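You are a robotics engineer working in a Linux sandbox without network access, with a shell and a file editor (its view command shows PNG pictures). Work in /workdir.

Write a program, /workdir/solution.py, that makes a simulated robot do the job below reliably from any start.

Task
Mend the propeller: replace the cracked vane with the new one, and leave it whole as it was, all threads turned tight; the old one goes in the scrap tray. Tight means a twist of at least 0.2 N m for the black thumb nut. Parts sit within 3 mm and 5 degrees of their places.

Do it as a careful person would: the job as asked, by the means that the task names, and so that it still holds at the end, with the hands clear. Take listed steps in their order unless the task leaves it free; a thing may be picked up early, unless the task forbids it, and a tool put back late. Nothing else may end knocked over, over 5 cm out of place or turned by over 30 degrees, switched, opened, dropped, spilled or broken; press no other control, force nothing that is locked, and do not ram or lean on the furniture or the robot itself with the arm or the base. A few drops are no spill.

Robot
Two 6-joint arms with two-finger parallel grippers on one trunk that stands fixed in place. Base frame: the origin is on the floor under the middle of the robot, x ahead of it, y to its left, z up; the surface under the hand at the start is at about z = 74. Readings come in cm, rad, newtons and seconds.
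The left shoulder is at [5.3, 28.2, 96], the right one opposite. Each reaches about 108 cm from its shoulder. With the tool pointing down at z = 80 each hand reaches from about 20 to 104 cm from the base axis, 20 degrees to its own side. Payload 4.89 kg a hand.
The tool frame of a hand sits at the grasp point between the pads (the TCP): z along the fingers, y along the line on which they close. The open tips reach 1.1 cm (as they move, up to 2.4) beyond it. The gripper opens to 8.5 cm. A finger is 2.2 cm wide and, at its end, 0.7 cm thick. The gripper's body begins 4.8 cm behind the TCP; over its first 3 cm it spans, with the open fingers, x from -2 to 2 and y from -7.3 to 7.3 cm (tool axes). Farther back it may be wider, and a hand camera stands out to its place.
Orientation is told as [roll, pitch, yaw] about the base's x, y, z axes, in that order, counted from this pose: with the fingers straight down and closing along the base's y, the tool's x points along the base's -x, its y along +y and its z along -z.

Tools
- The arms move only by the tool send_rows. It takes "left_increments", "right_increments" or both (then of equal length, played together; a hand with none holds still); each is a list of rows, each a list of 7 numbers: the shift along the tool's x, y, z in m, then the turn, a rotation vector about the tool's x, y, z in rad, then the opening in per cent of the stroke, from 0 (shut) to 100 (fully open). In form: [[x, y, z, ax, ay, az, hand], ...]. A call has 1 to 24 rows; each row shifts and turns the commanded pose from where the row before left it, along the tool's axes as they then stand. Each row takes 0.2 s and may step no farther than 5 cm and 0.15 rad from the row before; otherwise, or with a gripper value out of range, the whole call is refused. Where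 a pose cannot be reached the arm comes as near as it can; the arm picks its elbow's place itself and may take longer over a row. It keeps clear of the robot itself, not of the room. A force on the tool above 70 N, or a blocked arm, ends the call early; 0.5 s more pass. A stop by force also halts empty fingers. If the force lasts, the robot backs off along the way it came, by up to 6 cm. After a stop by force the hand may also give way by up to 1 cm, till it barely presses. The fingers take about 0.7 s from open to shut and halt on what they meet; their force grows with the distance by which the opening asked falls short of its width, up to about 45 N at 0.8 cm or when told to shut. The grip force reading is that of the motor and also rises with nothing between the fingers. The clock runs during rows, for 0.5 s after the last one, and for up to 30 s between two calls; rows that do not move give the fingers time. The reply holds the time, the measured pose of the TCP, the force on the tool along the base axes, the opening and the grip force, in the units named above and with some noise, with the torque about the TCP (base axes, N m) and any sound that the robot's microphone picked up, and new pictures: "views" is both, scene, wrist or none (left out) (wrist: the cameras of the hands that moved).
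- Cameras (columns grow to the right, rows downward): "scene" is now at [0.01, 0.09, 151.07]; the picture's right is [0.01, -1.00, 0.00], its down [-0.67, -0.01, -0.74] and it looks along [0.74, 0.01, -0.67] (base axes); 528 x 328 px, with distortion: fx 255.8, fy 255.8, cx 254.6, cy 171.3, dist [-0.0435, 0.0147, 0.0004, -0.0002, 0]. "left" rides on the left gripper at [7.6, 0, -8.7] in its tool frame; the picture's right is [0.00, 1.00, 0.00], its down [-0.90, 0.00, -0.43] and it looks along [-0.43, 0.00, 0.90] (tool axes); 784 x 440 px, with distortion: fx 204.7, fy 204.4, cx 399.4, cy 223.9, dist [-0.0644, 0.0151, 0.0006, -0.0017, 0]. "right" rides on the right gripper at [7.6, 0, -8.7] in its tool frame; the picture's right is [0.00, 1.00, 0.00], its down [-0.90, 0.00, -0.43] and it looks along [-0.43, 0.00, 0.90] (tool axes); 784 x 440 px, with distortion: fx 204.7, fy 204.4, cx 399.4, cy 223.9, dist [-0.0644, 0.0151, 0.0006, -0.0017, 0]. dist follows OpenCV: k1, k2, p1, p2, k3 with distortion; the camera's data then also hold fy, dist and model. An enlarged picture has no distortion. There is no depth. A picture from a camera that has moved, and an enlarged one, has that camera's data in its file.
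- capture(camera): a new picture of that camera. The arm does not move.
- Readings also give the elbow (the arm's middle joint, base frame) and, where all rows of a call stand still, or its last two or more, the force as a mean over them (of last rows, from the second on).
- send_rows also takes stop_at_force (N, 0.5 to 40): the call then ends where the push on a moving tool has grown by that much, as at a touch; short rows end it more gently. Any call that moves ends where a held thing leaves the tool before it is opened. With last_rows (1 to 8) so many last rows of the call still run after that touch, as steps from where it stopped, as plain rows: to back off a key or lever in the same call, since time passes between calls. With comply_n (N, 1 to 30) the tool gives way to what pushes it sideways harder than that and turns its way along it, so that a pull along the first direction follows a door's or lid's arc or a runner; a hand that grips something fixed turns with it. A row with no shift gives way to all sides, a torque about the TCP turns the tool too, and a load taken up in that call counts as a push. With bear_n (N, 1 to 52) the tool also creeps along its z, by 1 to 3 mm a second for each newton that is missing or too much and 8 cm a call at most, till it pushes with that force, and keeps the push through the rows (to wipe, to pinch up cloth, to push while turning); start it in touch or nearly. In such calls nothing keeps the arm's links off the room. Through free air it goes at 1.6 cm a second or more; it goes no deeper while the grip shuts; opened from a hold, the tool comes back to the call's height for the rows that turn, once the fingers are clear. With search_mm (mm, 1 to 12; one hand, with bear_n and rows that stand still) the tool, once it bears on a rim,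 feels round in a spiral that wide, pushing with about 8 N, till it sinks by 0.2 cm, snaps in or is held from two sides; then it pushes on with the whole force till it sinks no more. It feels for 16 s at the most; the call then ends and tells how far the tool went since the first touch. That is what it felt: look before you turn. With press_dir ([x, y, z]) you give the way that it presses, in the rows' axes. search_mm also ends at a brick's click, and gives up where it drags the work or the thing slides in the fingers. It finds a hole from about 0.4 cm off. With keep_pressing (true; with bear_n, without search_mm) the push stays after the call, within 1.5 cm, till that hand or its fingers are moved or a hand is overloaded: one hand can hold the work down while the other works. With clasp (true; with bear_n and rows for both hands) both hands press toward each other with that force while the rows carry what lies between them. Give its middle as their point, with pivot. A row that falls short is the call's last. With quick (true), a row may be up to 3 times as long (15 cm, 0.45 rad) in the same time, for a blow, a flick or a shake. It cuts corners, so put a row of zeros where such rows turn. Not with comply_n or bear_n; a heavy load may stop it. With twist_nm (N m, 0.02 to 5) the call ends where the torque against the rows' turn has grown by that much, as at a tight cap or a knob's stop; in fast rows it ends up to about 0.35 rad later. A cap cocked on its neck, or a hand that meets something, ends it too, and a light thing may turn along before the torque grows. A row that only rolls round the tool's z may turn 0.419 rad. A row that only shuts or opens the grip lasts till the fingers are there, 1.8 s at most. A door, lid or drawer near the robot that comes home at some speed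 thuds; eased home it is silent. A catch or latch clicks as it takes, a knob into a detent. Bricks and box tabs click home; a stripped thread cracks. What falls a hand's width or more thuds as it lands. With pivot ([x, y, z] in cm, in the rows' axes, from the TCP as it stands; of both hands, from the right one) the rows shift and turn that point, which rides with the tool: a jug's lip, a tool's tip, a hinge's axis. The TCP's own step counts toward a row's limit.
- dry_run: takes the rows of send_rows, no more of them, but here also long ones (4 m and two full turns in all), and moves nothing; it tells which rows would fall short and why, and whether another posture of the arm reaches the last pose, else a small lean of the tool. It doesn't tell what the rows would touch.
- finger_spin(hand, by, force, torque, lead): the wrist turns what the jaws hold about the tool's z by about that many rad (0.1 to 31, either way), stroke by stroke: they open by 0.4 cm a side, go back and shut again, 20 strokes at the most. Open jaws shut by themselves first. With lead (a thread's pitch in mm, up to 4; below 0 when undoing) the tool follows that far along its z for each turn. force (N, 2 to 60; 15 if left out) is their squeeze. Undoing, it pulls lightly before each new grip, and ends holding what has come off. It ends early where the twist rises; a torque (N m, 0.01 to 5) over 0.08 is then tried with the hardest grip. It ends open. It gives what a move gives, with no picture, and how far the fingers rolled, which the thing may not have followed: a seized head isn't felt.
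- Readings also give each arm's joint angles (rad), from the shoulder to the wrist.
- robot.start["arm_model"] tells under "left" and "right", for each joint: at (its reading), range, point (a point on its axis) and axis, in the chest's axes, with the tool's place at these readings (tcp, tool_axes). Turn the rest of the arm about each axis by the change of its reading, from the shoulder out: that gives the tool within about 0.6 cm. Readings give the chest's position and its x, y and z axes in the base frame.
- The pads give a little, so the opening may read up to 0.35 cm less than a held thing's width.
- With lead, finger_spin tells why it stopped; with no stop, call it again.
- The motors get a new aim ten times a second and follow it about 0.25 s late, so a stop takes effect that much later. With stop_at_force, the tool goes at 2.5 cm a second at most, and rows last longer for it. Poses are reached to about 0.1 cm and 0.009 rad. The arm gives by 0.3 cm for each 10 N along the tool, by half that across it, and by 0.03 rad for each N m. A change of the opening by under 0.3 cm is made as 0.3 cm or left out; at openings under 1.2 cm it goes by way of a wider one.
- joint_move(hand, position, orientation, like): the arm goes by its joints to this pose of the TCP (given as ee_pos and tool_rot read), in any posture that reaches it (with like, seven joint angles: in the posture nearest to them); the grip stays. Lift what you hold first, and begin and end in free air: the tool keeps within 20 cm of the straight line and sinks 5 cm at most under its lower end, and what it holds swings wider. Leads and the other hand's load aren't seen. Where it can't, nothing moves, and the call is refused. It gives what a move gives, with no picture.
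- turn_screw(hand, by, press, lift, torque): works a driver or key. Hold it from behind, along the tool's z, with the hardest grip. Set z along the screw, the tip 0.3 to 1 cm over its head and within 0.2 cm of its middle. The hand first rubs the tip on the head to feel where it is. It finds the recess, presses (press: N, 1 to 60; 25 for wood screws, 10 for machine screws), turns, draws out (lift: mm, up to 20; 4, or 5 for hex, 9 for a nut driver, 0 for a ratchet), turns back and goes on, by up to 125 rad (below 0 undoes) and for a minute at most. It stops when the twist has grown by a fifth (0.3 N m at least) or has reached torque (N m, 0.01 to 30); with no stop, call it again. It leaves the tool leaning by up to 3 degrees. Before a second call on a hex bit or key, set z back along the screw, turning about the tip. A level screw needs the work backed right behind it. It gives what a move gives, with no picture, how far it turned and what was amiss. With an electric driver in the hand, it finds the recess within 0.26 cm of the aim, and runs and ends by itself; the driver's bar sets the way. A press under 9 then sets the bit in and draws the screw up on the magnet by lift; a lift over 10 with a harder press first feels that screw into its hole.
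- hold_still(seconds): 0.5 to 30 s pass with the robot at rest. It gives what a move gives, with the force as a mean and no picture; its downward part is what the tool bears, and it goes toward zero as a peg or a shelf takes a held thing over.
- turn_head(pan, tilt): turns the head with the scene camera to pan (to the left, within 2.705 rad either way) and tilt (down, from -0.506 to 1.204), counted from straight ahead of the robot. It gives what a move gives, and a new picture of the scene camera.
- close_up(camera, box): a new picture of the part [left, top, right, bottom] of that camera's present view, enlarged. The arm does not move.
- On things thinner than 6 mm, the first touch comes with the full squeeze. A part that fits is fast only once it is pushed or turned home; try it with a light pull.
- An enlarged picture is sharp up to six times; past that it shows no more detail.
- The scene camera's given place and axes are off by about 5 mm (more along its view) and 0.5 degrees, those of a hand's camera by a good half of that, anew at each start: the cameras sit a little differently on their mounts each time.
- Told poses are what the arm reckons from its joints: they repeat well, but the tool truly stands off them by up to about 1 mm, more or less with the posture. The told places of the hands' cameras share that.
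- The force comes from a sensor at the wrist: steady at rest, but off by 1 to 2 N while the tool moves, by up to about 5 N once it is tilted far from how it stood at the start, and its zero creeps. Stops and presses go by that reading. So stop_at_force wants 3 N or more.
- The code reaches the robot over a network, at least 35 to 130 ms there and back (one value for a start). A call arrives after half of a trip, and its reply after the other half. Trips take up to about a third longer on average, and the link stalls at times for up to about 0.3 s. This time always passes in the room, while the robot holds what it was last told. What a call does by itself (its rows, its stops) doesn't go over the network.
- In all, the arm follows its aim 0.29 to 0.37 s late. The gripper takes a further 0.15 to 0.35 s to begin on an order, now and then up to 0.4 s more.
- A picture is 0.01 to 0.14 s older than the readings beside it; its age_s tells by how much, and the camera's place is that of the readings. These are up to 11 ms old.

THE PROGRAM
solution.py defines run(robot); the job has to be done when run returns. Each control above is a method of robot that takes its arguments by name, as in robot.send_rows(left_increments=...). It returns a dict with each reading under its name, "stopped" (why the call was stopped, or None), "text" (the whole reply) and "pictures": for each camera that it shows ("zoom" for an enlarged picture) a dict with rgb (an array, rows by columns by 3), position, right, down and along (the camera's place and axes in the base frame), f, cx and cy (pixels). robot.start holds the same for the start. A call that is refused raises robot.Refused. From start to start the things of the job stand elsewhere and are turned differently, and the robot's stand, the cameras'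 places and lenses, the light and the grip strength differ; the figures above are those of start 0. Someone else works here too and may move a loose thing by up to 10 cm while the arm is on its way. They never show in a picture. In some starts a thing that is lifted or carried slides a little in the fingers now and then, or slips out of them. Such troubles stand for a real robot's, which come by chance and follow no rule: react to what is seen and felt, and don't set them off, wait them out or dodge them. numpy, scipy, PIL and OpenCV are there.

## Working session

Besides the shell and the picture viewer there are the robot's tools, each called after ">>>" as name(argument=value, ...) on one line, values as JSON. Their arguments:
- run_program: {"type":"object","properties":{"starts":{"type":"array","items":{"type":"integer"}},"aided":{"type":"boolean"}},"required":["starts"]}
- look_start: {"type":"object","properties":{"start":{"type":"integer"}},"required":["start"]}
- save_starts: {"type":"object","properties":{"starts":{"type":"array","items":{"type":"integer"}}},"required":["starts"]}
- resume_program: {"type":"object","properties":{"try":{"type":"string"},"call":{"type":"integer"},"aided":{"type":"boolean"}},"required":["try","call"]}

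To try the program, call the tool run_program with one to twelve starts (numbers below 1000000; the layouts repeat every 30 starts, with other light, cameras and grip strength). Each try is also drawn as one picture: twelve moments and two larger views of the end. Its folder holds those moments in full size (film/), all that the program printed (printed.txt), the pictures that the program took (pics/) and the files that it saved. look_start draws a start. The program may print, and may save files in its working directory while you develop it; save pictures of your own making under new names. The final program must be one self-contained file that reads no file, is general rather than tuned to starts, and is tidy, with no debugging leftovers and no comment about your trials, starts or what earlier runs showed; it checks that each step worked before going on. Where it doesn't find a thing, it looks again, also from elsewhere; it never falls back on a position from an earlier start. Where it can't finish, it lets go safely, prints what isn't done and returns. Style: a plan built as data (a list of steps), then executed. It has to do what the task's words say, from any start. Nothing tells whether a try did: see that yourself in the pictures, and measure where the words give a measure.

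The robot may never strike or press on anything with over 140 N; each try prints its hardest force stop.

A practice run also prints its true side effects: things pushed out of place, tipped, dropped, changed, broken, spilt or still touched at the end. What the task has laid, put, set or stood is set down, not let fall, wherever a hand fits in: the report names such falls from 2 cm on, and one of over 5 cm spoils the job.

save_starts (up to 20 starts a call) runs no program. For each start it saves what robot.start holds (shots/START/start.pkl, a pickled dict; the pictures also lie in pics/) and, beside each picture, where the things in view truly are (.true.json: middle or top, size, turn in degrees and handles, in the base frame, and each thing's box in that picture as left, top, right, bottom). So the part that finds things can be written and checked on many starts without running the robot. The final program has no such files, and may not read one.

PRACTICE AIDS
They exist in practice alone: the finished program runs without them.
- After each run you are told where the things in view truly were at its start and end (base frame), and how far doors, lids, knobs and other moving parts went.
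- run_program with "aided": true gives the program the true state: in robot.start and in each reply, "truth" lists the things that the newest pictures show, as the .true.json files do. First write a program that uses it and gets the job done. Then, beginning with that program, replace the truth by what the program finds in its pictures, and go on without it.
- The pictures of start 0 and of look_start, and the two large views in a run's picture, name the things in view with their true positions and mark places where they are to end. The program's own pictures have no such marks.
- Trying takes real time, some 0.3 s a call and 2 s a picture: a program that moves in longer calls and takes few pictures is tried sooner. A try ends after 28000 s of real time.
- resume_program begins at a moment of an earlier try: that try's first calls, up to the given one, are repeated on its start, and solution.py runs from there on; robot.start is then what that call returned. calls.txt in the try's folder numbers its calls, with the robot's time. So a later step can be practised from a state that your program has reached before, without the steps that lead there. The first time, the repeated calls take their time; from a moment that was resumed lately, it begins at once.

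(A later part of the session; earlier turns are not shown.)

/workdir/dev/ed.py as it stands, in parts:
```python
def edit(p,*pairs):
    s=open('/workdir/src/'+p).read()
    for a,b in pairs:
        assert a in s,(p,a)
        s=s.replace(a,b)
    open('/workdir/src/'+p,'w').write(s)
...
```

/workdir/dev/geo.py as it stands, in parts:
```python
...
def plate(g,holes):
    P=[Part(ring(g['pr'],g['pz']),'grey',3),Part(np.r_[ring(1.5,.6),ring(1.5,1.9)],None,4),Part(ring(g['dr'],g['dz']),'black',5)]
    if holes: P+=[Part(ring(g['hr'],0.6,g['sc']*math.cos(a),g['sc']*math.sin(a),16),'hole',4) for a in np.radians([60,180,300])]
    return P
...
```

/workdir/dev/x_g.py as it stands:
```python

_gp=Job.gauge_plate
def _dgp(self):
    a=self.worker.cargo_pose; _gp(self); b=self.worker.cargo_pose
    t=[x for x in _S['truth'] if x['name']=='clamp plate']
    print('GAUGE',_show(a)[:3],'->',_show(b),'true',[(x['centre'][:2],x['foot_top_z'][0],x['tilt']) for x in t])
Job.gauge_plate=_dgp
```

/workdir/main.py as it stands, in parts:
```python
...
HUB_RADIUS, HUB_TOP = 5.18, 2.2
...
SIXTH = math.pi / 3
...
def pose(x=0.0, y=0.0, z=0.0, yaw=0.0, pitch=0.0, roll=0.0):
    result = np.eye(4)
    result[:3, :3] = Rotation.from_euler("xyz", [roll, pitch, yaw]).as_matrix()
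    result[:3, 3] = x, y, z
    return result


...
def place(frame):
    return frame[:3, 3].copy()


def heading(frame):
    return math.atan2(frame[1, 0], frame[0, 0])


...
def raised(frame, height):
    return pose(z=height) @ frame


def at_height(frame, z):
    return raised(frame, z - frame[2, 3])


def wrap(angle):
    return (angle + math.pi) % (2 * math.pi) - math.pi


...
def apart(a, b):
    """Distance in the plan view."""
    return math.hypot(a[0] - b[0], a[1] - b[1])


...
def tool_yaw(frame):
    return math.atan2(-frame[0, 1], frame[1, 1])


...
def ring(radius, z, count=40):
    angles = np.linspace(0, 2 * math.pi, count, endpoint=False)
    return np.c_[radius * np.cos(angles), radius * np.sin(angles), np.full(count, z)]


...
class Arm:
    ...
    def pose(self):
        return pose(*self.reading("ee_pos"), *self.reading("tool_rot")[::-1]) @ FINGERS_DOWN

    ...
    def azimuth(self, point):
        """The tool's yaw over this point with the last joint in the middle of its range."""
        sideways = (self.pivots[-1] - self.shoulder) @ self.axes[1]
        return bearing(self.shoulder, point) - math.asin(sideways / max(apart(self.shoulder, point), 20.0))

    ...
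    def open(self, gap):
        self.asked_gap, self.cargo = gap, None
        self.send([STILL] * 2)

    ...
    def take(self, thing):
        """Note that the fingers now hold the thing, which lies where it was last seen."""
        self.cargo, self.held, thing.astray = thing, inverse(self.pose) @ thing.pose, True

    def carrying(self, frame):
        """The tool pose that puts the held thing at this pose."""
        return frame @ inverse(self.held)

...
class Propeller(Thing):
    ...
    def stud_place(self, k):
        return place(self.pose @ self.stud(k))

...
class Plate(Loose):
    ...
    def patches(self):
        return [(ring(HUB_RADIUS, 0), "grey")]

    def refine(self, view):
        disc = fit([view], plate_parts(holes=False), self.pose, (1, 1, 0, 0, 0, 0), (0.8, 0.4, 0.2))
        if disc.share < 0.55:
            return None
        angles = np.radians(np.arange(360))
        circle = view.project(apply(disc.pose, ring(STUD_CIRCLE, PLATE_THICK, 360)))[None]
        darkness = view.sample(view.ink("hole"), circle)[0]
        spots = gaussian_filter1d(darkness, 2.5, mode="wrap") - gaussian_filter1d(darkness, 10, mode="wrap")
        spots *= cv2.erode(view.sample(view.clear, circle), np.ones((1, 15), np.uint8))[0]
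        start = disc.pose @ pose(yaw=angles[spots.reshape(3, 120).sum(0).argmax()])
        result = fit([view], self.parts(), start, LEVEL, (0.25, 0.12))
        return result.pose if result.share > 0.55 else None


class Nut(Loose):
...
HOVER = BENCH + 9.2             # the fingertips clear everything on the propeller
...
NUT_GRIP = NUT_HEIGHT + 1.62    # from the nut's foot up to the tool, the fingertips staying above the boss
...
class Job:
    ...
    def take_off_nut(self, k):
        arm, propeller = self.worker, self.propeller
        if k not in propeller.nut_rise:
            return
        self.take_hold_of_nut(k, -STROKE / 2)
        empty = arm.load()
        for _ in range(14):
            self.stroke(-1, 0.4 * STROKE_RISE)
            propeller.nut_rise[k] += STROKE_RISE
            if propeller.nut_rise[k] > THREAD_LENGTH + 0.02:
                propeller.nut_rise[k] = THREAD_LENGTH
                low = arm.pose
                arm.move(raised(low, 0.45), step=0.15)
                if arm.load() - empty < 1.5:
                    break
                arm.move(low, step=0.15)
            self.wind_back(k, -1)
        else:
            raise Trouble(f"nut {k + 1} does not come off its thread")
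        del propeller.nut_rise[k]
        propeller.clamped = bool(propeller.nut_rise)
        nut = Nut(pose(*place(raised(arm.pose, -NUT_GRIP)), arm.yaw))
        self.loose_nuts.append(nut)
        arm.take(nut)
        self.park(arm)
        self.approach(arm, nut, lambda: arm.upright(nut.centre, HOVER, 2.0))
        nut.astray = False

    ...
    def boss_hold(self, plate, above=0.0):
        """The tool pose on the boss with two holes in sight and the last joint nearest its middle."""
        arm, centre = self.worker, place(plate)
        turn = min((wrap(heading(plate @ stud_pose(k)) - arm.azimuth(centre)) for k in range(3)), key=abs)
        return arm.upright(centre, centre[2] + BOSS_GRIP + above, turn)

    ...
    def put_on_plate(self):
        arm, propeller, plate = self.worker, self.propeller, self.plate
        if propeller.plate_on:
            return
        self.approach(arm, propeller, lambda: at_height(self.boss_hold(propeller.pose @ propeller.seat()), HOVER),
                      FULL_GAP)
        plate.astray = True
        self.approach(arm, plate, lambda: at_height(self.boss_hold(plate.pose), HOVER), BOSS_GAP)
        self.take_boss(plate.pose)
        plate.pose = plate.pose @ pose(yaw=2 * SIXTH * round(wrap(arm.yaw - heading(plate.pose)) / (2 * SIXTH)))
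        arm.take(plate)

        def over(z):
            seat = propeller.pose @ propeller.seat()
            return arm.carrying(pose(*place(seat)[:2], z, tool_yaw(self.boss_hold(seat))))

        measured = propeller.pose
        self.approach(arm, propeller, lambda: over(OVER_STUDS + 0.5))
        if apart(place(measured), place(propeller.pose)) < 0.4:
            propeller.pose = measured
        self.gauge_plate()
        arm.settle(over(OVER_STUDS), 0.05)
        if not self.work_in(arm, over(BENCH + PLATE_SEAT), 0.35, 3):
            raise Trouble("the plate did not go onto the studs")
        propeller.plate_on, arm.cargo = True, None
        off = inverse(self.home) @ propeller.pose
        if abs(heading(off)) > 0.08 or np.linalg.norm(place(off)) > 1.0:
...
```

>>> run_program(starts=[261,262,263,264,265,266,267,268,269,284,283,289])

```text
start 261: the program ran to its end; ended at 1054 s after 526 calls; force stops 0; side effects: none; picture: runs/044_start261/film.png
truly, at the start (base frame, cm): propeller hub middle [90.5, -19.1, 76.3], turned -104.0 degrees; vane middle [88.4, -27.6, 75.5], turned -104.0 degrees; vane middle [96.9, -25.2, 75.5], turned -44.0 degrees; vane middle [99.0, -16.7, 75.5], turned 16.0 degrees; vane middle [92.7, -10.6, 75.5], turned 76.0 degrees; vane middle [84.2, -13.0, 75.5], turned 136.0 degrees; vane middle [86.3, -40.5, 75.4], turned 0.0 degrees; clamp plate middle [90.5, -19.1, 77.2], turned -104.0 degrees; black thumb nut middle [91.6, -22.7, 78.0], turned -104.0 degrees; black thumb nut middle [93.2, -16.4, 78.0], turned -104.0 degrees; black thumb nut middle [86.8, -18.2, 78.0], turned -104.0 degrees; cracked vane middle [82.1, -21.5, 75.5], turned -164.0 degrees; scrap tray top [92.7, 14.0, 74.4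], turned 169.0 degrees; scrap tray middle [92.7, 14.0, 75.7], turned 169.0 degrees
truly, at the end (base frame, cm): propeller hub middle [89.7, -19.5, 76.3], turned -114.0 degrees; vane middle [86.0, -27.5, 75.5], turned -114.0 degrees; vane middle [94.8, -26.6, 75.5], turned -54.0 degrees; vane middle [98.5, -18.7, 75.5], turned 4.0 degrees; vane middle [93.4, -11.4, 75.5], turned 65.0 degrees; vane middle [84.4, -12.4, 75.5], turned 128.0 degrees; vane middle [80.9, -20.3, 75.5], turned -174.0 degrees; clamp plate middle [89.7, -19.4, 77.2], turned -114.0 degrees; black thumb nut middle [86.2, -17.9, 78.0], turned 6.0 degrees; black thumb nut middle [90.1, -23.3, 78.0], turned -14.0 degrees; black thumb nut middle [92.8, -17.3, 78.0], turned -4.0 degrees; cracked vane middle [92.4, 13.7, 75.1], turned 81.0 degrees; scrap tray top [92.7, 14.0, 74.4], turned 169.0 degrees
done: find the propeller, the new vane and the tray
done: find the cracked vane
done: check the helping hand's camera
done: check the working hand's camera
done: bring the nuts within reach
done: take off nut 1
done: take off nut 2
done: take off nut 3
done: release the propeller
done: take off the clamp plate
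put the cracked vane in the scrap tray: the cracked vane slipped out of the fingers
done: put the cracked vane in the scrap tray
done: fit the new vane
done: put the clamp plate back
done: put nut 1 on its stud
done: run nut 1 down
done: put nut 2 on its stud
done: run nut 2 down
done: put nut 3 on its stud
done: run nut 3 down
done: bring the propeller back to its place
nut 1 took 0.35 N m
done: tighten nut 1
nut 2 took 0.42 N m
done: tighten nut 2
nut 3 took 0.38 N m
done: tighten nut 3
nut 1 took 0.36 N m
done: check that nut 1 is still tight
nut 2 took 0.39 N m
done: check that nut 2 is still tight
nut 3 took 0.38 N m
done: check that nut 3 is still tight
done: release the propeller
done: look the propeller over
done: take the hands clear

start 262: the program ran to its end; ended at 1103 s after 554 calls; force stops 0; side effects: none; picture: runs/044_start262/film.png
truly, at the start (base frame, cm): propeller hub middle [81.8, 2.3, 76.3], turned -116.0 degrees; vane middle [78.0, -5.6, 75.5], turned -116.0 degrees; vane middle [86.7, -4.9, 75.5], turned -56.0 degrees; vane middle [90.5, 3.0, 75.5], turned 4.0 degrees; vane middle [85.6, 10.3, 75.5], turned 64.0 degrees; vane middle [76.8, 9.6, 75.5], turned 124.0 degrees; vane middle [81.3, -40.5, 75.4], turned 0.0 degrees; clamp plate middle [81.8, 2.3, 77.2], turned -116.0 degrees; black thumb nut middle [82.1, -1.5, 78.0], turned -116.0 degrees; black thumb nut middle [84.9, 4.5, 78.0], turned -116.0 degrees; black thumb nut middle [78.3, 4.0, 78.0], turned -116.0 degrees; cracked vane middle [73.0, 1.7, 75.5], turned -176.0 degrees; scrap tray top [90.8, 34.6, 74.4], turned -90.0 degrees; scrap tray middle [90.8, 34.6, 75.7], turned -90.0 degrees
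truly, at the end (base frame, cm): propeller hub middle [82.0, 1.7, 76.3], turned -121.0 degrees; vane middle [77.7, -5.9, 75.5], turned -118.0 degrees; vane middle [86.3, -6.0, 75.5], turned -61.0 degrees; vane middle [90.8, 1.5, 75.5], turned -2.0 degrees; vane middle [86.6, 9.3, 75.5], turned 58.0 degrees; vane middle [77.7, 9.5, 75.5], turned 119.0 degrees; vane middle [73.1, 2.0, 75.5], turned 178.0 degrees; clamp plate middle [82.0, 1.8, 77.2], turned -121.0 degrees; black thumb nut middle [85.3, 3.6, 78.0], turned -17.0 degrees; black thumb nut middle [78.7, 3.7, 78.0], turned 162.0 degrees; black thumb nut middle [82.0, -2.1, 78.0], turned -19.0 degrees; cracked vane middle [90.7, 34.5, 75.1], turned -155.0 degrees; scrap tray top [90.8, 34.6, 74.4], turned -90.0 degrees
done: find the propeller, the new vane and the tray
done: find the cracked vane
done: check the helping hand's camera
done: check the working hand's camera
done: bring the nuts within reach
done: take off nut 1
done: take off nut 2
done: take off nut 3
done: release the propeller
done: take off the clamp plate
done: put the cracked vane in the scrap tray
done: fit the new vane
done: put the clamp plate back
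done: put nut 1 on its stud
done: run nut 1 down
put nut 2 on its stud: the thumb nut slipped out of the fingers
done: put nut 2 on its stud
done: run nut 2 down
done: put nut 3 on its stud
done: run nut 3 down
done: bring the propeller back to its place
nut 1 took 0.34 N m
done: tighten nut 1
nut 2 took 0.38 N m
done: tighten nut 2
nut 3 took 0.38 N m
done: tighten nut 3
nut 1 took 0.49 N m
done: check that nut 1 is still tight
nut 2 took 0.43 N m
done: check that nut 2 is still tight
nut 3 took 0.46 N m
done: check that nut 3 is still tight
done: release the propeller
done: look the propeller over
done: take the hands clear

start 263: the program ran to its end; ended at 915 s after 466 calls; force stops 0; side effects: none; picture: runs/044_start263/film.png
truly, at the start (base frame, cm): propeller hub middle [83.0, -5.3, 76.3], turned -92.0 degrees; vane middle [82.7, -14.1, 75.5], turned -92.0 degrees; vane middle [90.5, -10.0, 75.5], turned -32.0 degrees; vane middle [90.8, -1.2, 75.5], turned 28.0 degrees; vane middle [83.3, 3.5, 75.5], turned 88.0 degrees; vane middle [75.6, -0.6, 75.5], turned 148.0 degrees; vane middle [81.3, -30.5, 75.4], turned 0.0 degrees; clamp plate middle [83.0, -5.3, 77.2], turned -92.0 degrees; black thumb nut middle [84.8, -8.7, 78.0], turned -92.0 degrees; black thumb nut middle [85.0, -2.1, 78.0], turned -92.0 degrees; black thumb nut middle [79.2, -5.2, 78.0], turned -92.0 degrees; cracked vane middle [75.2, -9.4, 75.5], turned -152.0 degrees; scrap tray top [88.0, 44.3, 74.4], turned -101.0 degrees; scrap tray middle [88.0, 44.3, 75.7], turned -101.0 degrees
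truly, at the end (base frame, cm): propeller hub middle [82.0, -5.7, 76.3], turned -100.0 degrees; vane middle [80.4, -14.3, 75.5], turned -100.0 degrees; vane middle [88.7, -11.4, 75.5], turned -41.0 degrees; vane middle [90.3, -2.8, 75.5], turned 19.0 degrees; vane middle [83.6, 3.0, 75.5], turned 79.0 degrees; vane middle [75.2, -0.2, 75.5], turned 142.0 degrees; vane middle [73.6, -8.7, 75.5], turned -161.0 degrees; clamp plate middle [81.9, -5.6, 77.2], turned -100.0 degrees; black thumb nut middle [83.3, -9.3, 78.0], turned 11.0 degrees; black thumb nut middle [78.3, -5.0, 78.0], turned 9.0 degrees; black thumb nut middle [84.5, -2.8, 78.0], turned 2.0 degrees; cracked vane middle [87.8, 44.5, 75.1], turned -10.0 degrees; scrap tray top [88.0, 44.3, 74.4], turned -101.0 degrees; scrap tray middle [88.0, 44.3, 75.7], turned -101.0 degrees
done: find the propeller, the new vane and the tray
done: find the cracked vane
done: check the helping hand's camera
done: check the working hand's camera
done: bring the nuts within reach
done: take off nut 1
done: take off nut 2
done: take off nut 3
done: release the propeller
done: take off the clamp plate
done: put the cracked vane in the scrap tray
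done: fit the new vane
done: put the clamp plate back
done: put nut 1 on its stud
done: run nut 1 down
done: put nut 2 on its stud
done: run nut 2 down
done: put nut 3 on its stud
done: run nut 3 down
done: bring the propeller back to its place
nut 1 took 0.38 N m
done: tighten nut 1
nut 2 took 0.39 N m
done: tighten nut 2
nut 3 took 0.38 N m
done: tighten nut 3
nut 1 took 0.47 N m
done: check that nut 1 is still tight
nut 2 took 0.41 N m
done: check that nut 2 is still tight
nut 3 took 0.36 N m
done: check that nut 3 is still tight
done: release the propeller
done: look the propeller over
done: take the hands clear

start 264: the program ran to its end; ended at 892 s after 449 calls; force stops 0; side effects: none; picture: runs/044_start264/film.png
truly, at the start (base frame, cm): propeller hub middle [80.9, -13.7, 76.3], turned -135.0 degrees; vane middle [74.7, -19.9, 75.5], turned -135.0 degrees; vane middle [83.2, -22.2, 75.5], turned -75.0 degrees; vane middle [89.4, -16.0, 75.5], turned -15.0 degrees; vane middle [87.1, -7.5, 75.5], turned 45.0 degrees; vane middle [78.6, -5.2, 75.5], turned 105.0 degrees; vane middle [81.3, -35.5, 75.4], turned 0.0 degrees; clamp plate middle [80.9, -13.7, 77.2], turned -135.0 degrees; black thumb nut middle [79.9, -17.4, 78.0], turned -135.0 degrees; black thumb nut middle [84.5, -12.7, 78.0], turned -135.0 degrees; black thumb nut middle [78.2, -11.0, 78.0], turned -135.0 degrees; cracked vane middle [72.4, -11.4, 75.5], turned 165.0 degrees; scrap tray top [75.6, 16.0, 74.4], turned 61.0 degrees; scrap tray middle [75.6, 16.0, 75.7], turned 61.0 degrees
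truly, at the end (base frame, cm): propeller hub middle [80.4, -14.0, 76.3], turned -143.0 degrees; vane middle [73.4, -19.3, 75.5], turned -143.0 degrees; vane middle [81.5, -22.7, 75.5], turned -82.0 degrees; vane middle [88.5, -17.4, 75.5], turned -23.0 degrees; vane middle [87.4, -8.7, 75.5], turned 37.0 degrees; vane middle [79.3, -5.3, 75.5], turned 98.0 degrees; vane middle [72.2, -10.8, 75.5], turned 160.0 degrees; clamp plate middle [80.4, -13.9, 77.2], turned -143.0 degrees; black thumb nut middle [84.2, -13.6, 78.0], turned -34.0 degrees; black thumb nut middle [78.1, -11.0, 78.0], turned -29.0 degrees; black thumb nut middle [79.0, -17.5, 78.0], turned -38.0 degrees; cracked vane middle [75.8, 16.0, 75.1], turned 153.0 degrees; scrap tray top [75.6, 16.0, 74.4], turned 61.0 degrees
done: find the propeller, the new vane and the tray
done: find the cracked vane
done: check the helping hand's camera
done: check the working hand's camera
done: bring the nuts within reach
done: take off nut 1
done: take off nut 2
done: take off nut 3
done: release the propeller
done: take off the clamp plate
done: put the cracked vane in the scrap tray
done: fit the new vane
done: put the clamp plate back
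done: put nut 1 on its stud
done: run nut 1 down
done: put nut 2 on its stud
done: run nut 2 down
done: put nut 3 on its stud
done: run nut 3 down
done: bring the propeller back to its place
nut 1 took 0.37 N m
done: tighten nut 1
nut 2 took 0.33 N m
done: tighten nut 2
nut 3 took 0.42 N m
done: tighten nut 3
nut 1 took 0.46 N m
done: check that nut 1 is still tight
nut 2 took 0.42 N m
done: check that nut 2 is still tight
nut 3 took 0.38 N m
done: check that nut 3 is still tight
done: release the propeller
done: look the propeller over
done: take the hands clear

start 265: the program ran to its end; ended at 921 s after 451 calls; force stops 0; side effects: none; picture: runs/044_start265/film.png
truly, at the start (base frame, cm): propeller hub middle [79.4, 5.5, 76.3], turned -49.0 degrees; vane middle [85.2, -1.1, 75.5], turned -49.0 degrees; vane middle [88.0, 7.2, 75.5], turned 11.0 degrees; vane middle [82.2, 13.8, 75.5], turned 71.0 degrees; vane middle [73.6, 12.1, 75.5], turned 131.0 degrees; vane middle [70.7, 3.7, 75.5], turned -169.0 degrees; vane middle [81.3, -40.5, 75.4], turned 0.0 degrees; clamp plate middle [79.4, 5.5, 77.2], turned -49.0 degrees; black thumb nut middle [83.0, 4.3, 78.0], turned -49.0 degrees; black thumb nut middle [78.6, 9.2, 78.0], turned -49.0 degrees; black thumb nut middle [76.5, 3.0, 78.0], turned -49.0 degrees; cracked vane middle [76.6, -2.9, 75.5], turned -109.0 degrees; scrap tray top [86.7, 35.8, 74.4], turned -62.0 degrees; scrap tray middle [86.7, 35.8, 75.7], turned -62.0 degrees
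truly, at the end (base frame, cm): propeller hub middle [79.7, 5.2, 76.3], turned -50.0 degrees; vane middle [85.2, -1.6, 75.5], turned -51.0 degrees; vane middle [88.4, 6.7, 75.5], turned 9.0 degrees; vane middle [82.8, 13.5, 75.5], turned 70.0 degrees; vane middle [74.1, 12.0, 75.5], turned 130.0 degrees; vane middle [71.1, 3.6, 75.5], turned -168.0 degrees; vane middle [76.6, -3.1, 75.5], turned -110.0 degrees; clamp plate middle [79.7, 5.3, 77.2], turned -50.0 degrees; black thumb nut middle [76.8, 2.8, 78.0], turned 56.0 degrees; black thumb nut middle [79.1, 9.0, 78.0], turned 55.0 degrees; black thumb nut middle [83.3, 3.9, 78.0], turned 54.0 degrees; cracked vane middle [87.0, 35.9, 75.1], turned -151.0 degrees; scrap tray top [86.7, 35.8, 74.4], turned -62.0 degrees; scrap tray middle [86.7, 35.8, 75.7], turned -62.0 degrees
done: find the propeller, the new vane and the tray
done: find the cracked vane
done: check the helping hand's camera
done: check the working hand's camera
done: bring the nuts within reach
done: take off nut 1
done: take off nut 2
done: take off nut 3
done: release the propeller
done: take off the clamp plate
done: put the cracked vane in the scrap tray
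done: fit the new vane
done: put the clamp plate back
done: put nut 1 on its stud
done: run nut 1 down
done: put nut 2 on its stud
done: run nut 2 down
done: put nut 3 on its stud
done: run nut 3 down
done: bring the propeller back to its place
nut 1 took 0.41 N m
done: tighten nut 1
nut 2 took 0.34 N m
done: tighten nut 2
nut 3 took 0.41 N m
done: tighten nut 3
nut 1 took 0.40 N m
done: check that nut 1 is still tight
nut 2 took 0.41 N m
done: check that nut 2 is still tight
nut 3 took 0.45 N m
done: check that nut 3 is still tight
done: release the propeller
done: look the propeller over
done: take the hands clear

start 266: the program ran to its end; ended at 968 s after 455 calls; force stops 0; side effects: none; picture: runs/044_start266/film.png
truly, at the start (base frame, cm): propeller hub middle [82.4, -5.4, 76.3], turned -104.0 degrees; vane middle [80.3, -13.9, 75.5], turned -104.0 degrees; vane middle [88.7, -11.5, 75.5], turned -44.0 degrees; vane middle [90.8, -3.0, 75.5], turned 16.0 degrees; vane middle [84.5, 3.1, 75.5], turned 76.0 degrees; vane middle [76.0, 0.7, 75.5], turned 136.0 degrees; vane middle [81.3, -40.5, 75.4], turned 0.0 degrees; clamp plate middle [82.3, -5.4, 77.2], turned -104.0 degrees; black thumb nut middle [83.4, -9.0, 78.0], turned -104.0 degrees; black thumb nut middle [85.0, -2.7, 78.0], turned -104.0 degrees; black thumb nut middle [78.7, -4.5, 78.0], turned -104.0 degrees; cracked vane middle [73.9, -7.8, 75.5], turned -164.0 degrees; scrap tray top [80.6, 24.7, 74.4], turned -121.0 degrees; scrap tray middle [80.6, 24.7, 75.7], turned -121.0 degrees
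truly, at the end (base frame, cm): propeller hub middle [82.1, -5.4, 76.3], turned -111.0 degrees; vane middle [78.9, -13.6, 75.5], turned -111.0 degrees; vane middle [87.6, -12.3, 75.5], turned -52.0 degrees; vane middle [90.8, -4.1, 75.5], turned 8.0 degrees; vane middle [85.3, 2.8, 75.5], turned 68.0 degrees; vane middle [76.3, 1.3, 75.5], turned 131.0 degrees; vane middle [73.3, -6.7, 75.5], turned -172.0 degrees; clamp plate middle [82.0, -5.4, 77.2], turned -110.0 degrees; black thumb nut middle [82.7, -9.2, 78.0], turned -6.0 degrees; black thumb nut middle [85.0, -3.0, 78.0], turned -3.0 degrees; black thumb nut middle [78.5, -4.1, 78.0], turned -2.0 degrees; cracked vane middle [80.6, 24.8, 75.1], turned -31.0 degrees; scrap tray top [80.6, 24.7, 74.4], turned -121.0 degrees; scrap tray middle [80.6, 24.7, 75.7], turned -121.0 degrees
done: find the propeller, the new vane and the tray
done: find the cracked vane
done: check the helping hand's camera
done: check the working hand's camera
done: bring the nuts within reach
done: take off nut 1
done: take off nut 2
done: take off nut 3
done: release the propeller
done: take off the clamp plate
done: put the cracked vane in the scrap tray
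done: fit the new vane
done: put the clamp plate back
done: put nut 1 on its stud
done: run nut 1 down
done: put nut 2 on its stud
done: run nut 2 down
done: put nut 3 on its stud
done: run nut 3 down
done: bring the propeller back to its place
nut 1 took 0.35 N m
done: tighten nut 1
nut 2 took 0.41 N m
done: tighten nut 2
nut 3 took 0.36 N m
done: tighten nut 3
nut 1 took 0.48 N m
done: check that nut 1 is still tight
nut 2 took 0.45 N m
done: check that nut 2 is still tight
nut 3 took 0.43 N m
done: check that nut 3 is still tight
done: release the propeller
done: look the propeller over
done: take the hands clear

start 267: the program ran to its end; ended at 983 s after 468 calls; force stops 0; side effects: none; picture: runs/044_start267/film.png
truly, at the start (base frame, cm): propeller hub middle [85.5, 5.0, 76.3], turned -60.0 degrees; vane middle [89.8, -2.6, 75.5], turned -60.0 degrees; vane middle [94.3, 4.9, 75.5], turned -1.0 degrees; vane middle [89.9, 12.6, 75.5], turned 60.0 degrees; vane middle [81.2, 12.7, 75.5], turned 120.0 degrees; vane middle [76.7, 5.1, 75.5], turned 180.0 degrees; vane middle [81.3, -40.5, 75.4], turned 0.0 degrees; clamp plate middle [85.5, 5.0, 77.2], turned -60.0 degrees; black thumb nut middle [88.8, 3.1, 78.0], turned -60.0 degrees; black thumb nut middle [85.5, 8.8, 78.0], turned -60.0 degrees; black thumb nut middle [82.2, 3.1, 78.0], turned -60.0 degrees; cracked vane middle [81.0, -2.6, 75.5], turned -120.0 degrees; scrap tray top [75.5, 35.9, 74.4], turned -60.0 degrees; scrap tray middle [75.5, 35.9, 75.7], turned -60.0 degrees
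truly, at the end (base frame, cm): propeller hub middle [84.7, 5.6, 76.3], turned -64.0 degrees; vane middle [88.4, -2.4, 75.5], turned -64.0 degrees; vane middle [93.5, 4.8, 75.5], turned -5.0 degrees; vane middle [89.8, 12.8, 75.5], turned 54.0 degrees; vane middle [80.9, 13.5, 75.5], turned 116.0 degrees; vane middle [75.8, 6.0, 75.5], turned 178.0 degrees; vane middle [79.6, -1.7, 75.5], turned -126.0 degrees; clamp plate middle [84.7, 5.6, 77.2], turned -64.0 degrees; black thumb nut middle [81.2, 3.9, 78.0], turned 40.0 degrees; black thumb nut middle [87.8, 3.4, 78.0], turned 38.0 degrees; black thumb nut middle [85.0, 9.3, 78.0], turned 49.0 degrees; cracked vane middle [75.9, 36.0, 75.1], turned -149.0 degrees; scrap tray top [75.5, 35.9, 74.4], turned -60.0 degrees; scrap tray middle [75.5, 35.9, 75.7], turned -60.0 degrees
done: find the propeller, the new vane and the tray
done: find the cracked vane
done: check the helping hand's camera
done: check the working hand's camera
done: bring the nuts within reach
done: take off nut 1
done: take off nut 2
done: take off nut 3
done: release the propeller
done: take off the clamp plate
done: put the cracked vane in the scrap tray
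done: fit the new vane
done: put the clamp plate back
done: put nut 1 on its stud
done: run nut 1 down
done: put nut 2 on its stud
done: run nut 2 down
done: put nut 3 on its stud
done: run nut 3 down
done: bring the propeller back to its place
nut 1 took 0.39 N m
done: tighten nut 1
nut 2 took 0.34 N m
done: tighten nut 2
nut 3 took 0.44 N m
done: tighten nut 3
nut 1 took 0.42 N m
done: check that nut 1 is still tight
nut 2 took 0.45 N m
done: check that nut 2 is still tight
nut 3 took 0.44 N m
done: check that nut 3 is still tight
done: release the propeller
done: look the propeller over
done: take the hands clear

start 268: the program ran to its end; ended at 958 s after 471 calls; force stops 0; side effects: none; picture: runs/044_start268/film.png
truly, at the start (base frame, cm): propeller hub middle [87.1, -22.0, 76.3], turned -74.0 degrees; vane middle [89.6, -30.5, 75.5], turned -74.0 degrees; vane middle [95.6, -24.1, 75.5], turned -14.0 degrees; vane middle [93.2, -15.7, 75.5], turned 46.0 degrees; vane middle [84.7, -13.6, 75.5], turned 106.0 degrees; vane middle [78.6, -19.9, 75.5], turned 166.0 degrees; vane middle [86.3, -50.5, 75.4], turned 0.0 degrees; clamp plate middle [87.1, -22.0, 77.2], turned -74.0 degrees; black thumb nut middle [89.8, -24.6, 78.0], turned -74.0 degrees; black thumb nut middle [88.0, -18.3, 78.0], turned -74.0 degrees; black thumb nut middle [83.5, -23.1, 78.0], turned -74.0 degrees; cracked vane middle [81.0, -28.4, 75.5], turned -134.0 degrees; scrap tray top [96.5, 21.3, 74.4], turned -53.0 degrees
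truly, at the end (base frame, cm): propeller hub middle [85.9, -22.0, 76.3], turned -86.0 degrees; vane middle [86.4, -30.8, 75.5], turned -87.0 degrees; vane middle [93.9, -25.9, 75.5], turned -26.0 degrees; vane middle [93.4, -17.1, 75.5], turned 33.0 degrees; vane middle [85.1, -13.2, 75.5], turned 96.0 degrees; vane middle [78.0, -18.0, 75.5], turned 153.0 degrees; vane middle [78.5, -26.8, 75.5], turned -147.0 degrees; clamp plate middle [85.9, -22.0, 77.2], turned -85.0 degrees; black thumb nut middle [82.2, -22.2, 78.0], turned -59.0 degrees; black thumb nut middle [88.1, -25.1, 78.0], turned 20.0 degrees; black thumb nut middle [87.6, -18.6, 78.0], turned 18.0 degrees; cracked vane middle [96.3, 21.3, 75.1], turned -140.0 degrees; scrap tray top [96.5, 21.3, 74.4], turned -53.0 degrees
done: find the propeller, the new vane and the tray
done: find the cracked vane
done: check the helping hand's camera
done: check the working hand's camera
done: bring the nuts within reach
done: take off nut 1
done: take off nut 2
done: take off nut 3
done: release the propeller
done: take off the clamp plate
done: put the cracked vane in the scrap tray
done: fit the new vane
done: put the clamp plate back
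done: put nut 1 on its stud
done: run nut 1 down
done: put nut 2 on its stud
done: run nut 2 down
done: put nut 3 on its stud
done: run nut 3 down
done: bring the propeller back to its place
nut 1 took 0.38 N m
done: tighten nut 1
nut 2 took 0.37 N m
done: tighten nut 2
nut 3 took 0.39 N m
done: tighten nut 3
nut 1 took 0.40 N m
done: check that nut 1 is still tight
nut 2 took 0.42 N m
done: check that nut 2 is still tight
nut 3 took 0.44 N m
done: check that nut 3 is still tight
done: release the propeller
done: look the propeller over
done: take the hands clear

start 269: the program ran to its end; ended at 897 s after 468 calls; force stops 0; side effects: none; picture: runs/044_start269/film.png
truly, at the start (base frame, cm): propeller hub middle [83.8, -23.2, 76.3], turned -87.0 degrees; vane middle [84.3, -32.0, 75.5], turned -87.0 degrees; vane middle [91.6, -27.2, 75.5], turned -27.0 degrees; vane middle [91.2, -18.4, 75.5], turned 33.0 degrees; vane middle [83.4, -14.4, 75.5], turned 93.0 degrees; vane middle [76.0, -19.2, 75.5], turned 153.0 degrees; vane middle [81.3, -45.5, 75.4], turned 0.0 degrees; clamp plate middle [83.8, -23.2, 77.2], turned -87.0 degrees; black thumb nut middle [85.9, -26.4, 78.0], turned -87.0 degrees; black thumb nut middle [85.5, -19.8, 78.0], turned -87.0 degrees; black thumb nut middle [80.0, -23.4, 78.0], turned -87.0 degrees; cracked vane middle [76.4, -28.0, 75.5], turned -147.0 degrees; scrap tray top [76.4, 9.1, 74.4], turned -65.0 degrees; scrap tray middle [76.4, 9.1, 75.7], turned -65.0 degrees
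truly, at the end (base frame, cm): propeller hub middle [82.4, -22.8, 76.3], turned -93.0 degrees; vane middle [81.9, -31.6, 75.5], turned -93.0 degrees; vane middle [89.8, -27.6, 75.5], turned -33.0 degrees; vane middle [90.3, -18.9, 75.5], turned 26.0 degrees; vane middle [82.9, -14.0, 75.5], turned 87.0 degrees; vane middle [74.9, -18.2, 75.5], turned 149.0 degrees; vane middle [74.5, -26.8, 75.5], turned -153.0 degrees; clamp plate middle [82.3, -22.8, 77.2], turned 147.0 degrees; black thumb nut middle [84.1, -26.2, 78.0], turned 5.0 degrees; black thumb nut middle [78.6, -22.6, 78.0], turned 12.0 degrees; black thumb nut middle [84.5, -19.6, 78.0], turned 18.0 degrees; cracked vane middle [76.7, 8.8, 75.1], turned -130.0 degrees; scrap tray top [76.4, 9.1, 74.4], turned -65.0 degrees
done: find the propeller, the new vane and the tray
done: find the cracked vane
done: check the helping hand's camera
done: check the working hand's camera
done: bring the nuts within reach
done: take off nut 1
done: take off nut 2
done: take off nut 3
done: release the propeller
done: take off the clamp plate
done: put the cracked vane in the scrap tray
done: fit the new vane
done: put the clamp plate back
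done: put nut 1 on its stud
done: run nut 1 down
done: put nut 2 on its stud
done: run nut 2 down
done: put nut 3 on its stud
done: run nut 3 down
done: bring the propeller back to its place
nut 1 took 0.38 N m
done: tighten nut 1
nut 2 took 0.44 N m
done: tighten nut 2
nut 3 took 0.41 N m
done: tighten nut 3
nut 1 took 0.43 N m
done: check that nut 1 is still tight
nut 2 took 0.45 N m
done: check that nut 2 is still tight
nut 3 took 0.49 N m
done: check that nut 3 is still tight
done: release the propeller
done: look the propeller over
done: take the hands clear

start 284: the program ran to its end; ended at 965 s after 479 calls; force stops 0; side effects: none; picture: runs/044_start284/film.png
truly, at the start (base frame, cm): propeller hub middle [80.1, 12.6, 76.3], turned -48.0 degrees; vane middle [86.0, 6.1, 75.5], turned -48.0 degrees; vane middle [88.7, 14.5, 75.5], turned 12.0 degrees; vane middle [82.8, 21.0, 75.5], turned 72.0 degrees; vane middle [74.2, 19.1, 75.5], turned 132.0 degrees; vane middle [71.5, 10.7, 75.5], turned -168.0 degrees; vane middle [81.3, -35.5, 75.4], turned 0.0 degrees; clamp plate middle [80.1, 12.6, 77.2], turned -48.0 degrees; black thumb nut middle [83.7, 11.4, 78.0], turned -48.0 degrees; black thumb nut middle [79.3, 16.3, 78.0], turned -48.0 degrees; black thumb nut middle [77.3, 10.0, 78.0], turned -48.0 degrees; cracked vane middle [77.4, 4.2, 75.5], turned -108.0 degrees; scrap tray top [75.9, 39.0, 74.4], turned -106.0 degrees; scrap tray middle [75.9, 39.0, 75.7], turned -106.0 degrees
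truly, at the end (base frame, cm): propeller hub middle [79.9, 13.3, 76.3], turned -49.0 degrees; vane middle [85.5, 6.6, 75.5], turned -50.0 degrees; vane middle [88.5, 14.8, 75.5], turned 10.0 degrees; vane middle [82.9, 21.6, 75.5], turned 70.0 degrees; vane middle [74.2, 20.0, 75.5], turned 131.0 degrees; vane middle [71.2, 11.4, 75.5], turned -167.0 degrees; vane middle [76.9, 4.9, 75.5], turned -110.0 degrees; clamp plate middle [79.9, 13.3, 77.2], turned -49.0 degrees; black thumb nut middle [83.4, 12.0, 78.0], turned 57.0 degrees; black thumb nut middle [77.0, 10.8, 78.0], turned 51.0 degrees; black thumb nut middle [79.1, 17.0, 78.0], turned 62.0 degrees; cracked vane middle [75.6, 39.0, 75.1], turned -14.0 degrees; scrap tray top [75.9, 39.0, 74.4], turned -106.0 degrees; scrap tray middle [75.9, 39.0, 75.7], turned -106.0 degrees
done: find the propeller, the new vane and the tray
done: find the cracked vane
done: check the helping hand's camera
done: check the working hand's camera
done: bring the nuts within reach
done: take off nut 1
done: take off nut 2
done: take off nut 3
done: release the propeller
done: take off the clamp plate
done: put the cracked vane in the scrap tray
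done: fit the new vane
done: put the clamp plate back
done: put nut 1 on its stud
done: run nut 1 down
done: put nut 2 on its stud
done: run nut 2 down
done: put nut 3 on its stud
done: run nut 3 down
done: bring the propeller back to its place
nut 1 took 0.37 N m
done: tighten nut 1
nut 2 took 0.35 N m
done: tighten nut 2
nut 3 took 0.40 N m
done: tighten nut 3
nut 1 took 0.39 N m
done: check that nut 1 is still tight
nut 2 took 0.42 N m
done: check that nut 2 is still tight
nut 3 took 0.39 N m
done: check that nut 3 is still tight
done: release the propeller
done: look the propeller over
done: take the hands clear

start 283: the program ran to its end; ended at 1117 s after 546 calls; force stops 0; side effects: none; picture: runs/044_start283/film.png
truly, at the start (base frame, cm): propeller hub middle [91.0, -17.1, 76.3], turned -88.0 degrees; vane middle [91.3, -25.8, 75.5], turned -88.0 degrees; vane middle [98.8, -21.2, 75.5], turned -28.0 degrees; vane middle [98.5, -12.4, 75.5], turned 32.0 degrees; vane middle [90.7, -8.3, 75.5], turned 92.0 degrees; vane middle [83.3, -12.9, 75.5], turned 152.0 degrees; vane middle [86.3, -50.5, 75.4], turned 0.0 degrees; clamp plate middle [91.0, -17.1, 77.2], turned -88.0 degrees; black thumb nut middle [93.0, -20.3, 78.0], turned -88.0 degrees; black thumb nut middle [92.8, -13.7, 78.0], turned -88.0 degrees; black thumb nut middle [87.2, -17.2, 78.0], turned -88.0 degrees; cracked vane middle [83.5, -21.7, 75.5], turned -148.0 degrees; scrap tray top [85.3, 18.5, 74.4], turned -58.0 degrees; scrap tray middle [85.3, 18.5, 75.7], turned -58.0 degrees
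truly, at the end (base frame, cm): propeller hub middle [88.9, -17.4, 76.3], turned -98.0 degrees; vane middle [87.5, -26.1, 75.5], turned -100.0 degrees; vane middle [95.8, -23.0, 75.5], turned -40.0 degrees; vane middle [97.2, -14.3, 75.5], turned 20.0 degrees; vane middle [90.4, -8.7, 75.5], turned 80.0 degrees; vane middle [81.9, -12.1, 75.5], turned 144.0 degrees; vane middle [80.7, -20.5, 75.5], turned -160.0 degrees; clamp plate middle [88.9, -17.4, 77.2], turned -98.0 degrees; black thumb nut middle [91.3, -14.5, 78.0], turned 17.0 degrees; black thumb nut middle [85.2, -16.9, 78.0], turned 16.0 degrees; black thumb nut middle [90.3, -21.0, 78.0], turned 6.0 degrees; cracked vane middle [85.2, 18.8, 75.1], turned 37.0 degrees; scrap tray top [85.3, 18.5, 74.4], turned -58.0 degrees
done: find the propeller, the new vane and the tray
done: find the cracked vane
done: check the helping hand's camera
done: check the working hand's camera
done: bring the nuts within reach
done: take off nut 1
done: take off nut 2
done: take off nut 3
done: release the propeller
done: take off the clamp plate
put the cracked vane in the scrap tray: the cracked vane slipped out of the fingers
put the cracked vane in the scrap tray: the fingers shut to 0.0 cm instead of 1.0
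done: put the cracked vane in the scrap tray
done: fit the new vane
done: put the clamp plate back
done: put nut 1 on its stud
done: run nut 1 down
done: put nut 2 on its stud
done: run nut 2 down
done: put nut 3 on its stud
done: run nut 3 down
done: bring the propeller back to its place
nut 1 took 0.37 N m
done: tighten nut 1
nut 2 took 0.41 N m
done: tighten nut 2
nut 3 took 0.36 N m
done: tighten nut 3
nut 1 took 0.43 N m
done: check that nut 1 is still tight
nut 2 took 0.44 N m
done: check that nut 2 is still tight
nut 3 took 0.47 N m
done: check that nut 3 is still tight
done: release the propeller
done: look the propeller over
done: take the hands clear

start 289: the program ran to its end; ended at 910 s after 457 calls; force stops 0; side effects: none; picture: runs/044_start289/film.png
truly, at the start (base frame, cm): propeller hub middle [77.3, 7.1, 76.3], turned -148.0 degrees; vane middle [69.8, 2.4, 75.5], turned -148.0 degrees; vane middle [77.6, -1.7, 75.5], turned -88.0 degrees; vane middle [85.1, 3.0, 75.5], turned -28.0 degrees; vane middle [84.7, 11.8, 75.5], turned 32.0 degrees; vane middle [76.9, 15.9, 75.5], turned 92.0 degrees; vane middle [81.3, -40.5, 75.4], turned 0.0 degrees; clamp plate middle [77.3, 7.1, 77.2], turned -148.0 degrees; black thumb nut middle [75.5, 3.7, 78.0], turned -148.0 degrees; black thumb nut middle [81.1, 7.2, 78.0], turned -148.0 degrees; black thumb nut middle [75.3, 10.3, 78.0], turned -148.0 degrees; cracked vane middle [69.5, 11.2, 75.5], turned 152.0 degrees; scrap tray top [75.3, 34.9, 74.4], turned -63.0 degrees; scrap tray middle [75.3, 34.9, 75.7], turned -63.0 degrees
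truly, at the end (base frame, cm): propeller hub middle [77.0, 7.2, 76.3], turned -153.0 degrees; vane middle [69.3, 3.1, 75.5], turned -151.0 degrees; vane middle [76.5, -1.6, 75.5], turned -93.0 degrees; vane middle [84.4, 2.3, 75.5], turned -33.0 degrees; vane middle [84.9, 11.1, 75.5], turned 26.0 degrees; vane middle [77.5, 16.0, 75.5], turned 87.0 degrees; vane middle [69.7, 12.1, 75.5], turned 146.0 degrees; clamp plate middle [77.0, 7.2, 77.2], turned -153.0 degrees; black thumb nut middle [75.3, 10.6, 78.0], turned -36.0 degrees; black thumb nut middle [80.8, 7.0, 78.0], turned -49.0 degrees; black thumb nut middle [74.9, 4.0, 78.0], turned -53.0 degrees; cracked vane middle [75.3, 35.0, 75.1], turned 25.0 degrees; scrap tray top [75.3, 34.9, 74.4], turned -63.0 degrees; scrap tray middle [75.3, 34.9, 75.7], turned -63.0 degrees
done: find the propeller, the new vane and the tray
done: find the cracked vane
done: check the helping hand's camera
done: check the working hand's camera
done: bring the nuts within reach
done: take off nut 1
done: take off nut 2
done: take off nut 3
done: release the propeller
done: take off the clamp plate
done: put the cracked vane in the scrap tray
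done: fit the new vane
done: put the clamp plate back
done: put nut 1 on its stud
done: run nut 1 down
done: put nut 2 on its stud
done: run nut 2 down
done: put nut 3 on its stud
done: run nut 3 down
done: bring the propeller back to its place
nut 1 took 0.41 N m
done: tighten nut 1
nut 2 took 0.39 N m
done: tighten nut 2
nut 3 took 0.35 N m
done: tighten nut 3
nut 1 took 0.42 N m
done: check that nut 1 is still tight
nut 2 took 0.37 N m
done: check that nut 2 is still tight
nut 3 took 0.43 N m
done: check that nut 3 is still tight
done: release the propeller
done: look the propeller over
done: take the hands clear
```

```bash
cd /workdir && grep -n "loose_nuts" src/*.py; sed -n 75,143p src/d_things.py; sed -n 283,292p src/e_job.py; grep -n "def stud_pose" -A4 src/*.py; grep -n "def at_height" -A6 src/a_base.py; grep -n "def heading" -A4 src/a_base.py
```

```text
src/e_job.py:27:        self.plate, self.loose_nuts = Plate(), []
src/e_job.py:285:        return plate + old_vane + new_vane + self.loose_nuts
src/e_job.py:542:            cost += 0.5 * any(apart(nut.centre, point) < 4 for nut in self.loose_nuts for point in under)
src/e_job.py:652:        self.loose_nuts.append(nut)
src/e_job.py:694:        nut = min(self.loose_nuts, key=lambda loose: apart(loose.centre, propeller.centre))
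src/e_job.py:714:        self.loose_nuts.remove(nut)
                guesses = [frame for frame, used in zip(guesses, close) if not used]
        fits = [result for result in fits if result.share > 0.3 and not buried(apply(result.pose, points), solids)]
        return max(fits, key=lambda result: result.share, default=None)

    def claims(self):
        """The discs of bench, (middle, radius), that have to be free where it is parked."""
        return [(self.middle, self.footprint)]

    def rests(self, guess):
        """Poses close to the guess in which the thing would lie by itself."""
        return []

    def fit_lying(self, views, start, spread):
        """Fit the outline in all the views, with the spread told about its middle along the base's axes."""
        pivot = pose(*apply(start, self.middle))
        parts = moved([part for part in self.parts() if part.ink not in ("bore", "hole")], inverse(pivot) @ start)
        result = fit(views, parts, pivot, spread)
        return result._replace(pose=result.pose @ inverse(pivot) @ start)

    def fits_near(self, views, guesses):
        """Fits that start from the guesses; a resting pose is preferred to a leaning one."""
        fits = [self.fit_lying(views, start, (0.5, 0.5, 0.05, 0.02, 0.02, 0.3)) for start in self.rests(guesses[0])]
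        for start in guesses[:6] + [result.pose for result in sorted(fits, key=lambda result: -result.share)[:2]]:
            result = self.fit_lying(views, start, (0.5, 0.5, 0.5, 0.3, 0.3, 0.3))
            if apply(result.pose, self.points())[:, 2].min() > BENCH - 0.4:
                fits.append(result._replace(share=result.share - 0.08))
        return fits


class Propeller(Thing):
    """Its x runs along the vane that is to be changed."""

    name, radius, middle = "propeller", 7.5, (0, 0, HUB_TOP)
    yaws = np.radians(np.arange(0, 60, 4))

    def __init__(self):
        super().__init__()
        self.vanes, self.plate_on, self.clamped = set(range(6)), True, True
        self.first_stud, self.dragged = SIXTH / 2, False
        self.nut_rise = {k: 0.0 for k in range(3)}

    def seat(self):
        return pose(z=PLATE_SEAT + (0 if self.clamped else 0.07), yaw=self.first_stud)

    def stud(self, k, z=0.0):
        return pose(yaw=self.first_stud) @ stud_pose(k, z)

    def stud_place(self, k):
        return place(self.pose @ self.stud(k))

    def parts(self):
        parts = [part for k in self.vanes
                 for part in moved(vane_parts(1.5), slot_pose(k, not self.clamped))]
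        if self.plate_on:
            parts += moved(plate_parts(holes=False), self.seat())
        else:
            parts.append(Part(ring(HUB_RADIUS, HUB_TOP - 0.15), "grey", 0))
        for k in range(3):
            if k not in self.nut_rise:
                parts += moved([Part(cylinder(STUD_WIDTH / 2, HUB_TOP, STUD_TOP), None, 6)], self.stud(k))
            else:
                parts += moved(nut_parts(), self.stud(k, NUT_SEAT + self.nut_rise[k]))
        return parts

    def bodies(self):
        hub = cylinder(HUB_RADIUS, 0, PLATE_SEAT + PLATE_THICK if self.plate_on else HUB_TOP)
        return super().bodies() + [(apply(self.pose, hub), "grey")]

    def peaks(self):
        old_vane = [] if self.old_vane.socketed else [self.old_vane]
        new_vane = [] if self.scrapped and 0 in self.propeller.vanes else [self.new_vane]
        return plate + old_vane + new_vane + self.loose_nuts

    def surroundings(self, thing):
        """Everything else on the bench, as (points of a convex body, colour)."""
        others = [self.propeller, self.tray] + [other for other in self.loose_things() if not other.astray]
        holder = apply(self.holder, box((-1.0, 2.4), (-3.0, 3.0), (0, 2.2)))
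        return [body for other in others if other is not thing for body in other.bodies()] + [(holder, "blue")]

src/a_base.py:240:def stud_pose(k, z=0.0):
src/a_base.py-241-    return pose(yaw=2 * k * SIXTH) @ pose(x=STUD_CIRCLE, z=z)
src/a_base.py-242-
src/a_base.py-243-
src/a_base.py-244-def hand_bodies(gap):
91:def at_height(frame, z):
92-    return raised(frame, z - frame[2, 3])
93-
94-
95-def wrap(angle):
96-    return (angle + math.pi) % (2 * math.pi) - math.pi
97-
79:def heading(frame):
80-    return math.atan2(frame[1, 0], frame[0, 0])
81-
82-
83-def tilt(frame):
```

```bash
cd /workdir && python3 - <<'E'
exec(open('dev/ed.py').read())
edit('d_things.py',
("""        return [(ring(HUB_RADIUS, 0), "grey")]

    def refine(self, view):
""","""        return [(ring(HUB_RADIUS, 0), "grey")]

    def as_it_lay(self, frame):
        \"\"\"The pose, turned the way the plate last lay; its round outline does not tell which way that is.\"\"\"
        return frame @ pose(yaw=heading(self.pose) - heading(frame))

    def spotted(self, frame):
        self.pose = self.as_it_lay(frame)

    def find(self, views, known, bench, distance):
        result = super().find(views, known, bench, distance)
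        return None if result is None else result._replace(pose=self.as_it_lay(result.pose))

    def refine(self, view):
"""),
("start = disc.pose @ pose(yaw=angles[spots.reshape(3, 120).sum(0).argmax()])",
 "start = disc.pose @ pose(yaw=wrap(3 * angles[spots.reshape(3, 120).sum(0).argmax()]) / 3)"))
edit('e_job.py',
("self.plate, self.loose_nuts = Plate(), []","self.plate, self.loose_nuts = Plate(), {}      # the nuts by the numbers of their studs"),
("new_vane + self.loose_nuts\n","new_vane + list(self.loose_nuts.values())\n"),
("for nut in self.loose_nuts for point","for nut in self.loose_nuts.values() for point"),
("""        nut = Nut(pose(*place(raised(arm.pose, -NUT_GRIP)), arm.yaw))
        self.loose_nuts.append(nut)
""","""        nut = self.loose_nuts[k] = Nut(pose(*place(raised(arm.pose, -NUT_GRIP)), arm.yaw))
"""),
("""        nut = min(self.loose_nuts, key=lambda loose: apart(loose.centre, propeller.centre))
        stud = propeller.stud_place(k)
""","""        nut, stud = self.loose_nuts[k], propeller.stud_place(k)
"""),
("self.loose_nuts.remove(nut)","del self.loose_nuts[k]"),
("""        plate.pose = plate.pose @ pose(yaw=2 * SIXTH * round(wrap(arm.yaw - heading(plate.pose)) / (2 * SIXTH)))
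        arm.take(plate)

        def over(z):
            seat = propeller.pose @ propeller.seat()
            return arm.carrying(pose(*place(seat)[:2], z, tool_yaw(self.boss_hold(seat))))

""","""        arm.take(plate)

        def over(z):
            return arm.carrying(at_height(propeller.pose @ propeller.seat(), z))

        turn = wrap(tool_yaw(over(HOVER)) - arm.azimuth(propeller.centre))
        if abs(turn) > 1.8:         # too much for the wrist; a third of a turn on, the holes fit just as well
            arm.held = arm.held @ pose(yaw=math.copysign(2 * SIXTH, turn))
"""))
E
./mk.sh dev/x_g.py; awk 'length>120' main.py | wc -l; grep -n "def put_on_plate" -A38 src/e_job.py
```

```text
0
821:    def put_on_plate(self):
822-        arm, propeller, plate = self.worker, self.propeller, self.plate
823-        if propeller.plate_on:
824-            return
825-        self.approach(arm, propeller, lambda: at_height(self.boss_hold(propeller.pose @ propeller.seat()), HOVER),
826-                      FULL_GAP)
827-        plate.astray = True
828-        self.approach(arm, plate, lambda: at_height(self.boss_hold(plate.pose), HOVER), BOSS_GAP)
829-        self.take_boss(plate.pose)
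830-        arm.take(plate)
831-
832-        def over(z):
833-            return arm.carrying(at_height(propeller.pose @ propeller.seat(), z))
834-
835-        turn = wrap(tool_yaw(over(HOVER)) - arm.azimuth(propeller.centre))
836-        if abs(turn) > 1.8:         # too much for the wrist; a third of a turn on, the holes fit just as well
837-            arm.held = arm.held @ pose(yaw=math.copysign(2 * SIXTH, turn))
838-        measured = propeller.pose
839-        self.approach(arm, propeller, lambda: over(OVER_STUDS + 0.5))
840-        if apart(place(measured), place(propeller.pose)) < 0.4:
841-            propeller.pose = measured
842-        self.gauge_plate()
843-        arm.settle(over(OVER_STUDS), 0.05)
844-        if not self.work_in(arm, over(BENCH + PLATE_SEAT), 0.35, 3):
845-            raise Trouble("the plate did not go onto the studs")
846-        propeller.plate_on, arm.cargo = True, None
847-        off = inverse(self.home) @ propeller.pose
848-        if abs(heading(off)) > 0.08 or np.linalg.norm(place(off)) > 1.0:
849-            self.slide_hub(self.home)
850-        arm.open(BOSS_GAP)
851-        arm.lift(HOVER)
852-
853-    # .................................................................... vanes
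854-
855-    def pick_vane(self, arm, vane):
856-        """Pinch the vane's neck and draw it up."""
857-        vane.astray = not vane.socketed
858-        self.approach(arm, vane, lambda: pinch(vane.pose, 3.5), NECK_GAP)
859-        hold = pinch(vane.pose)
```

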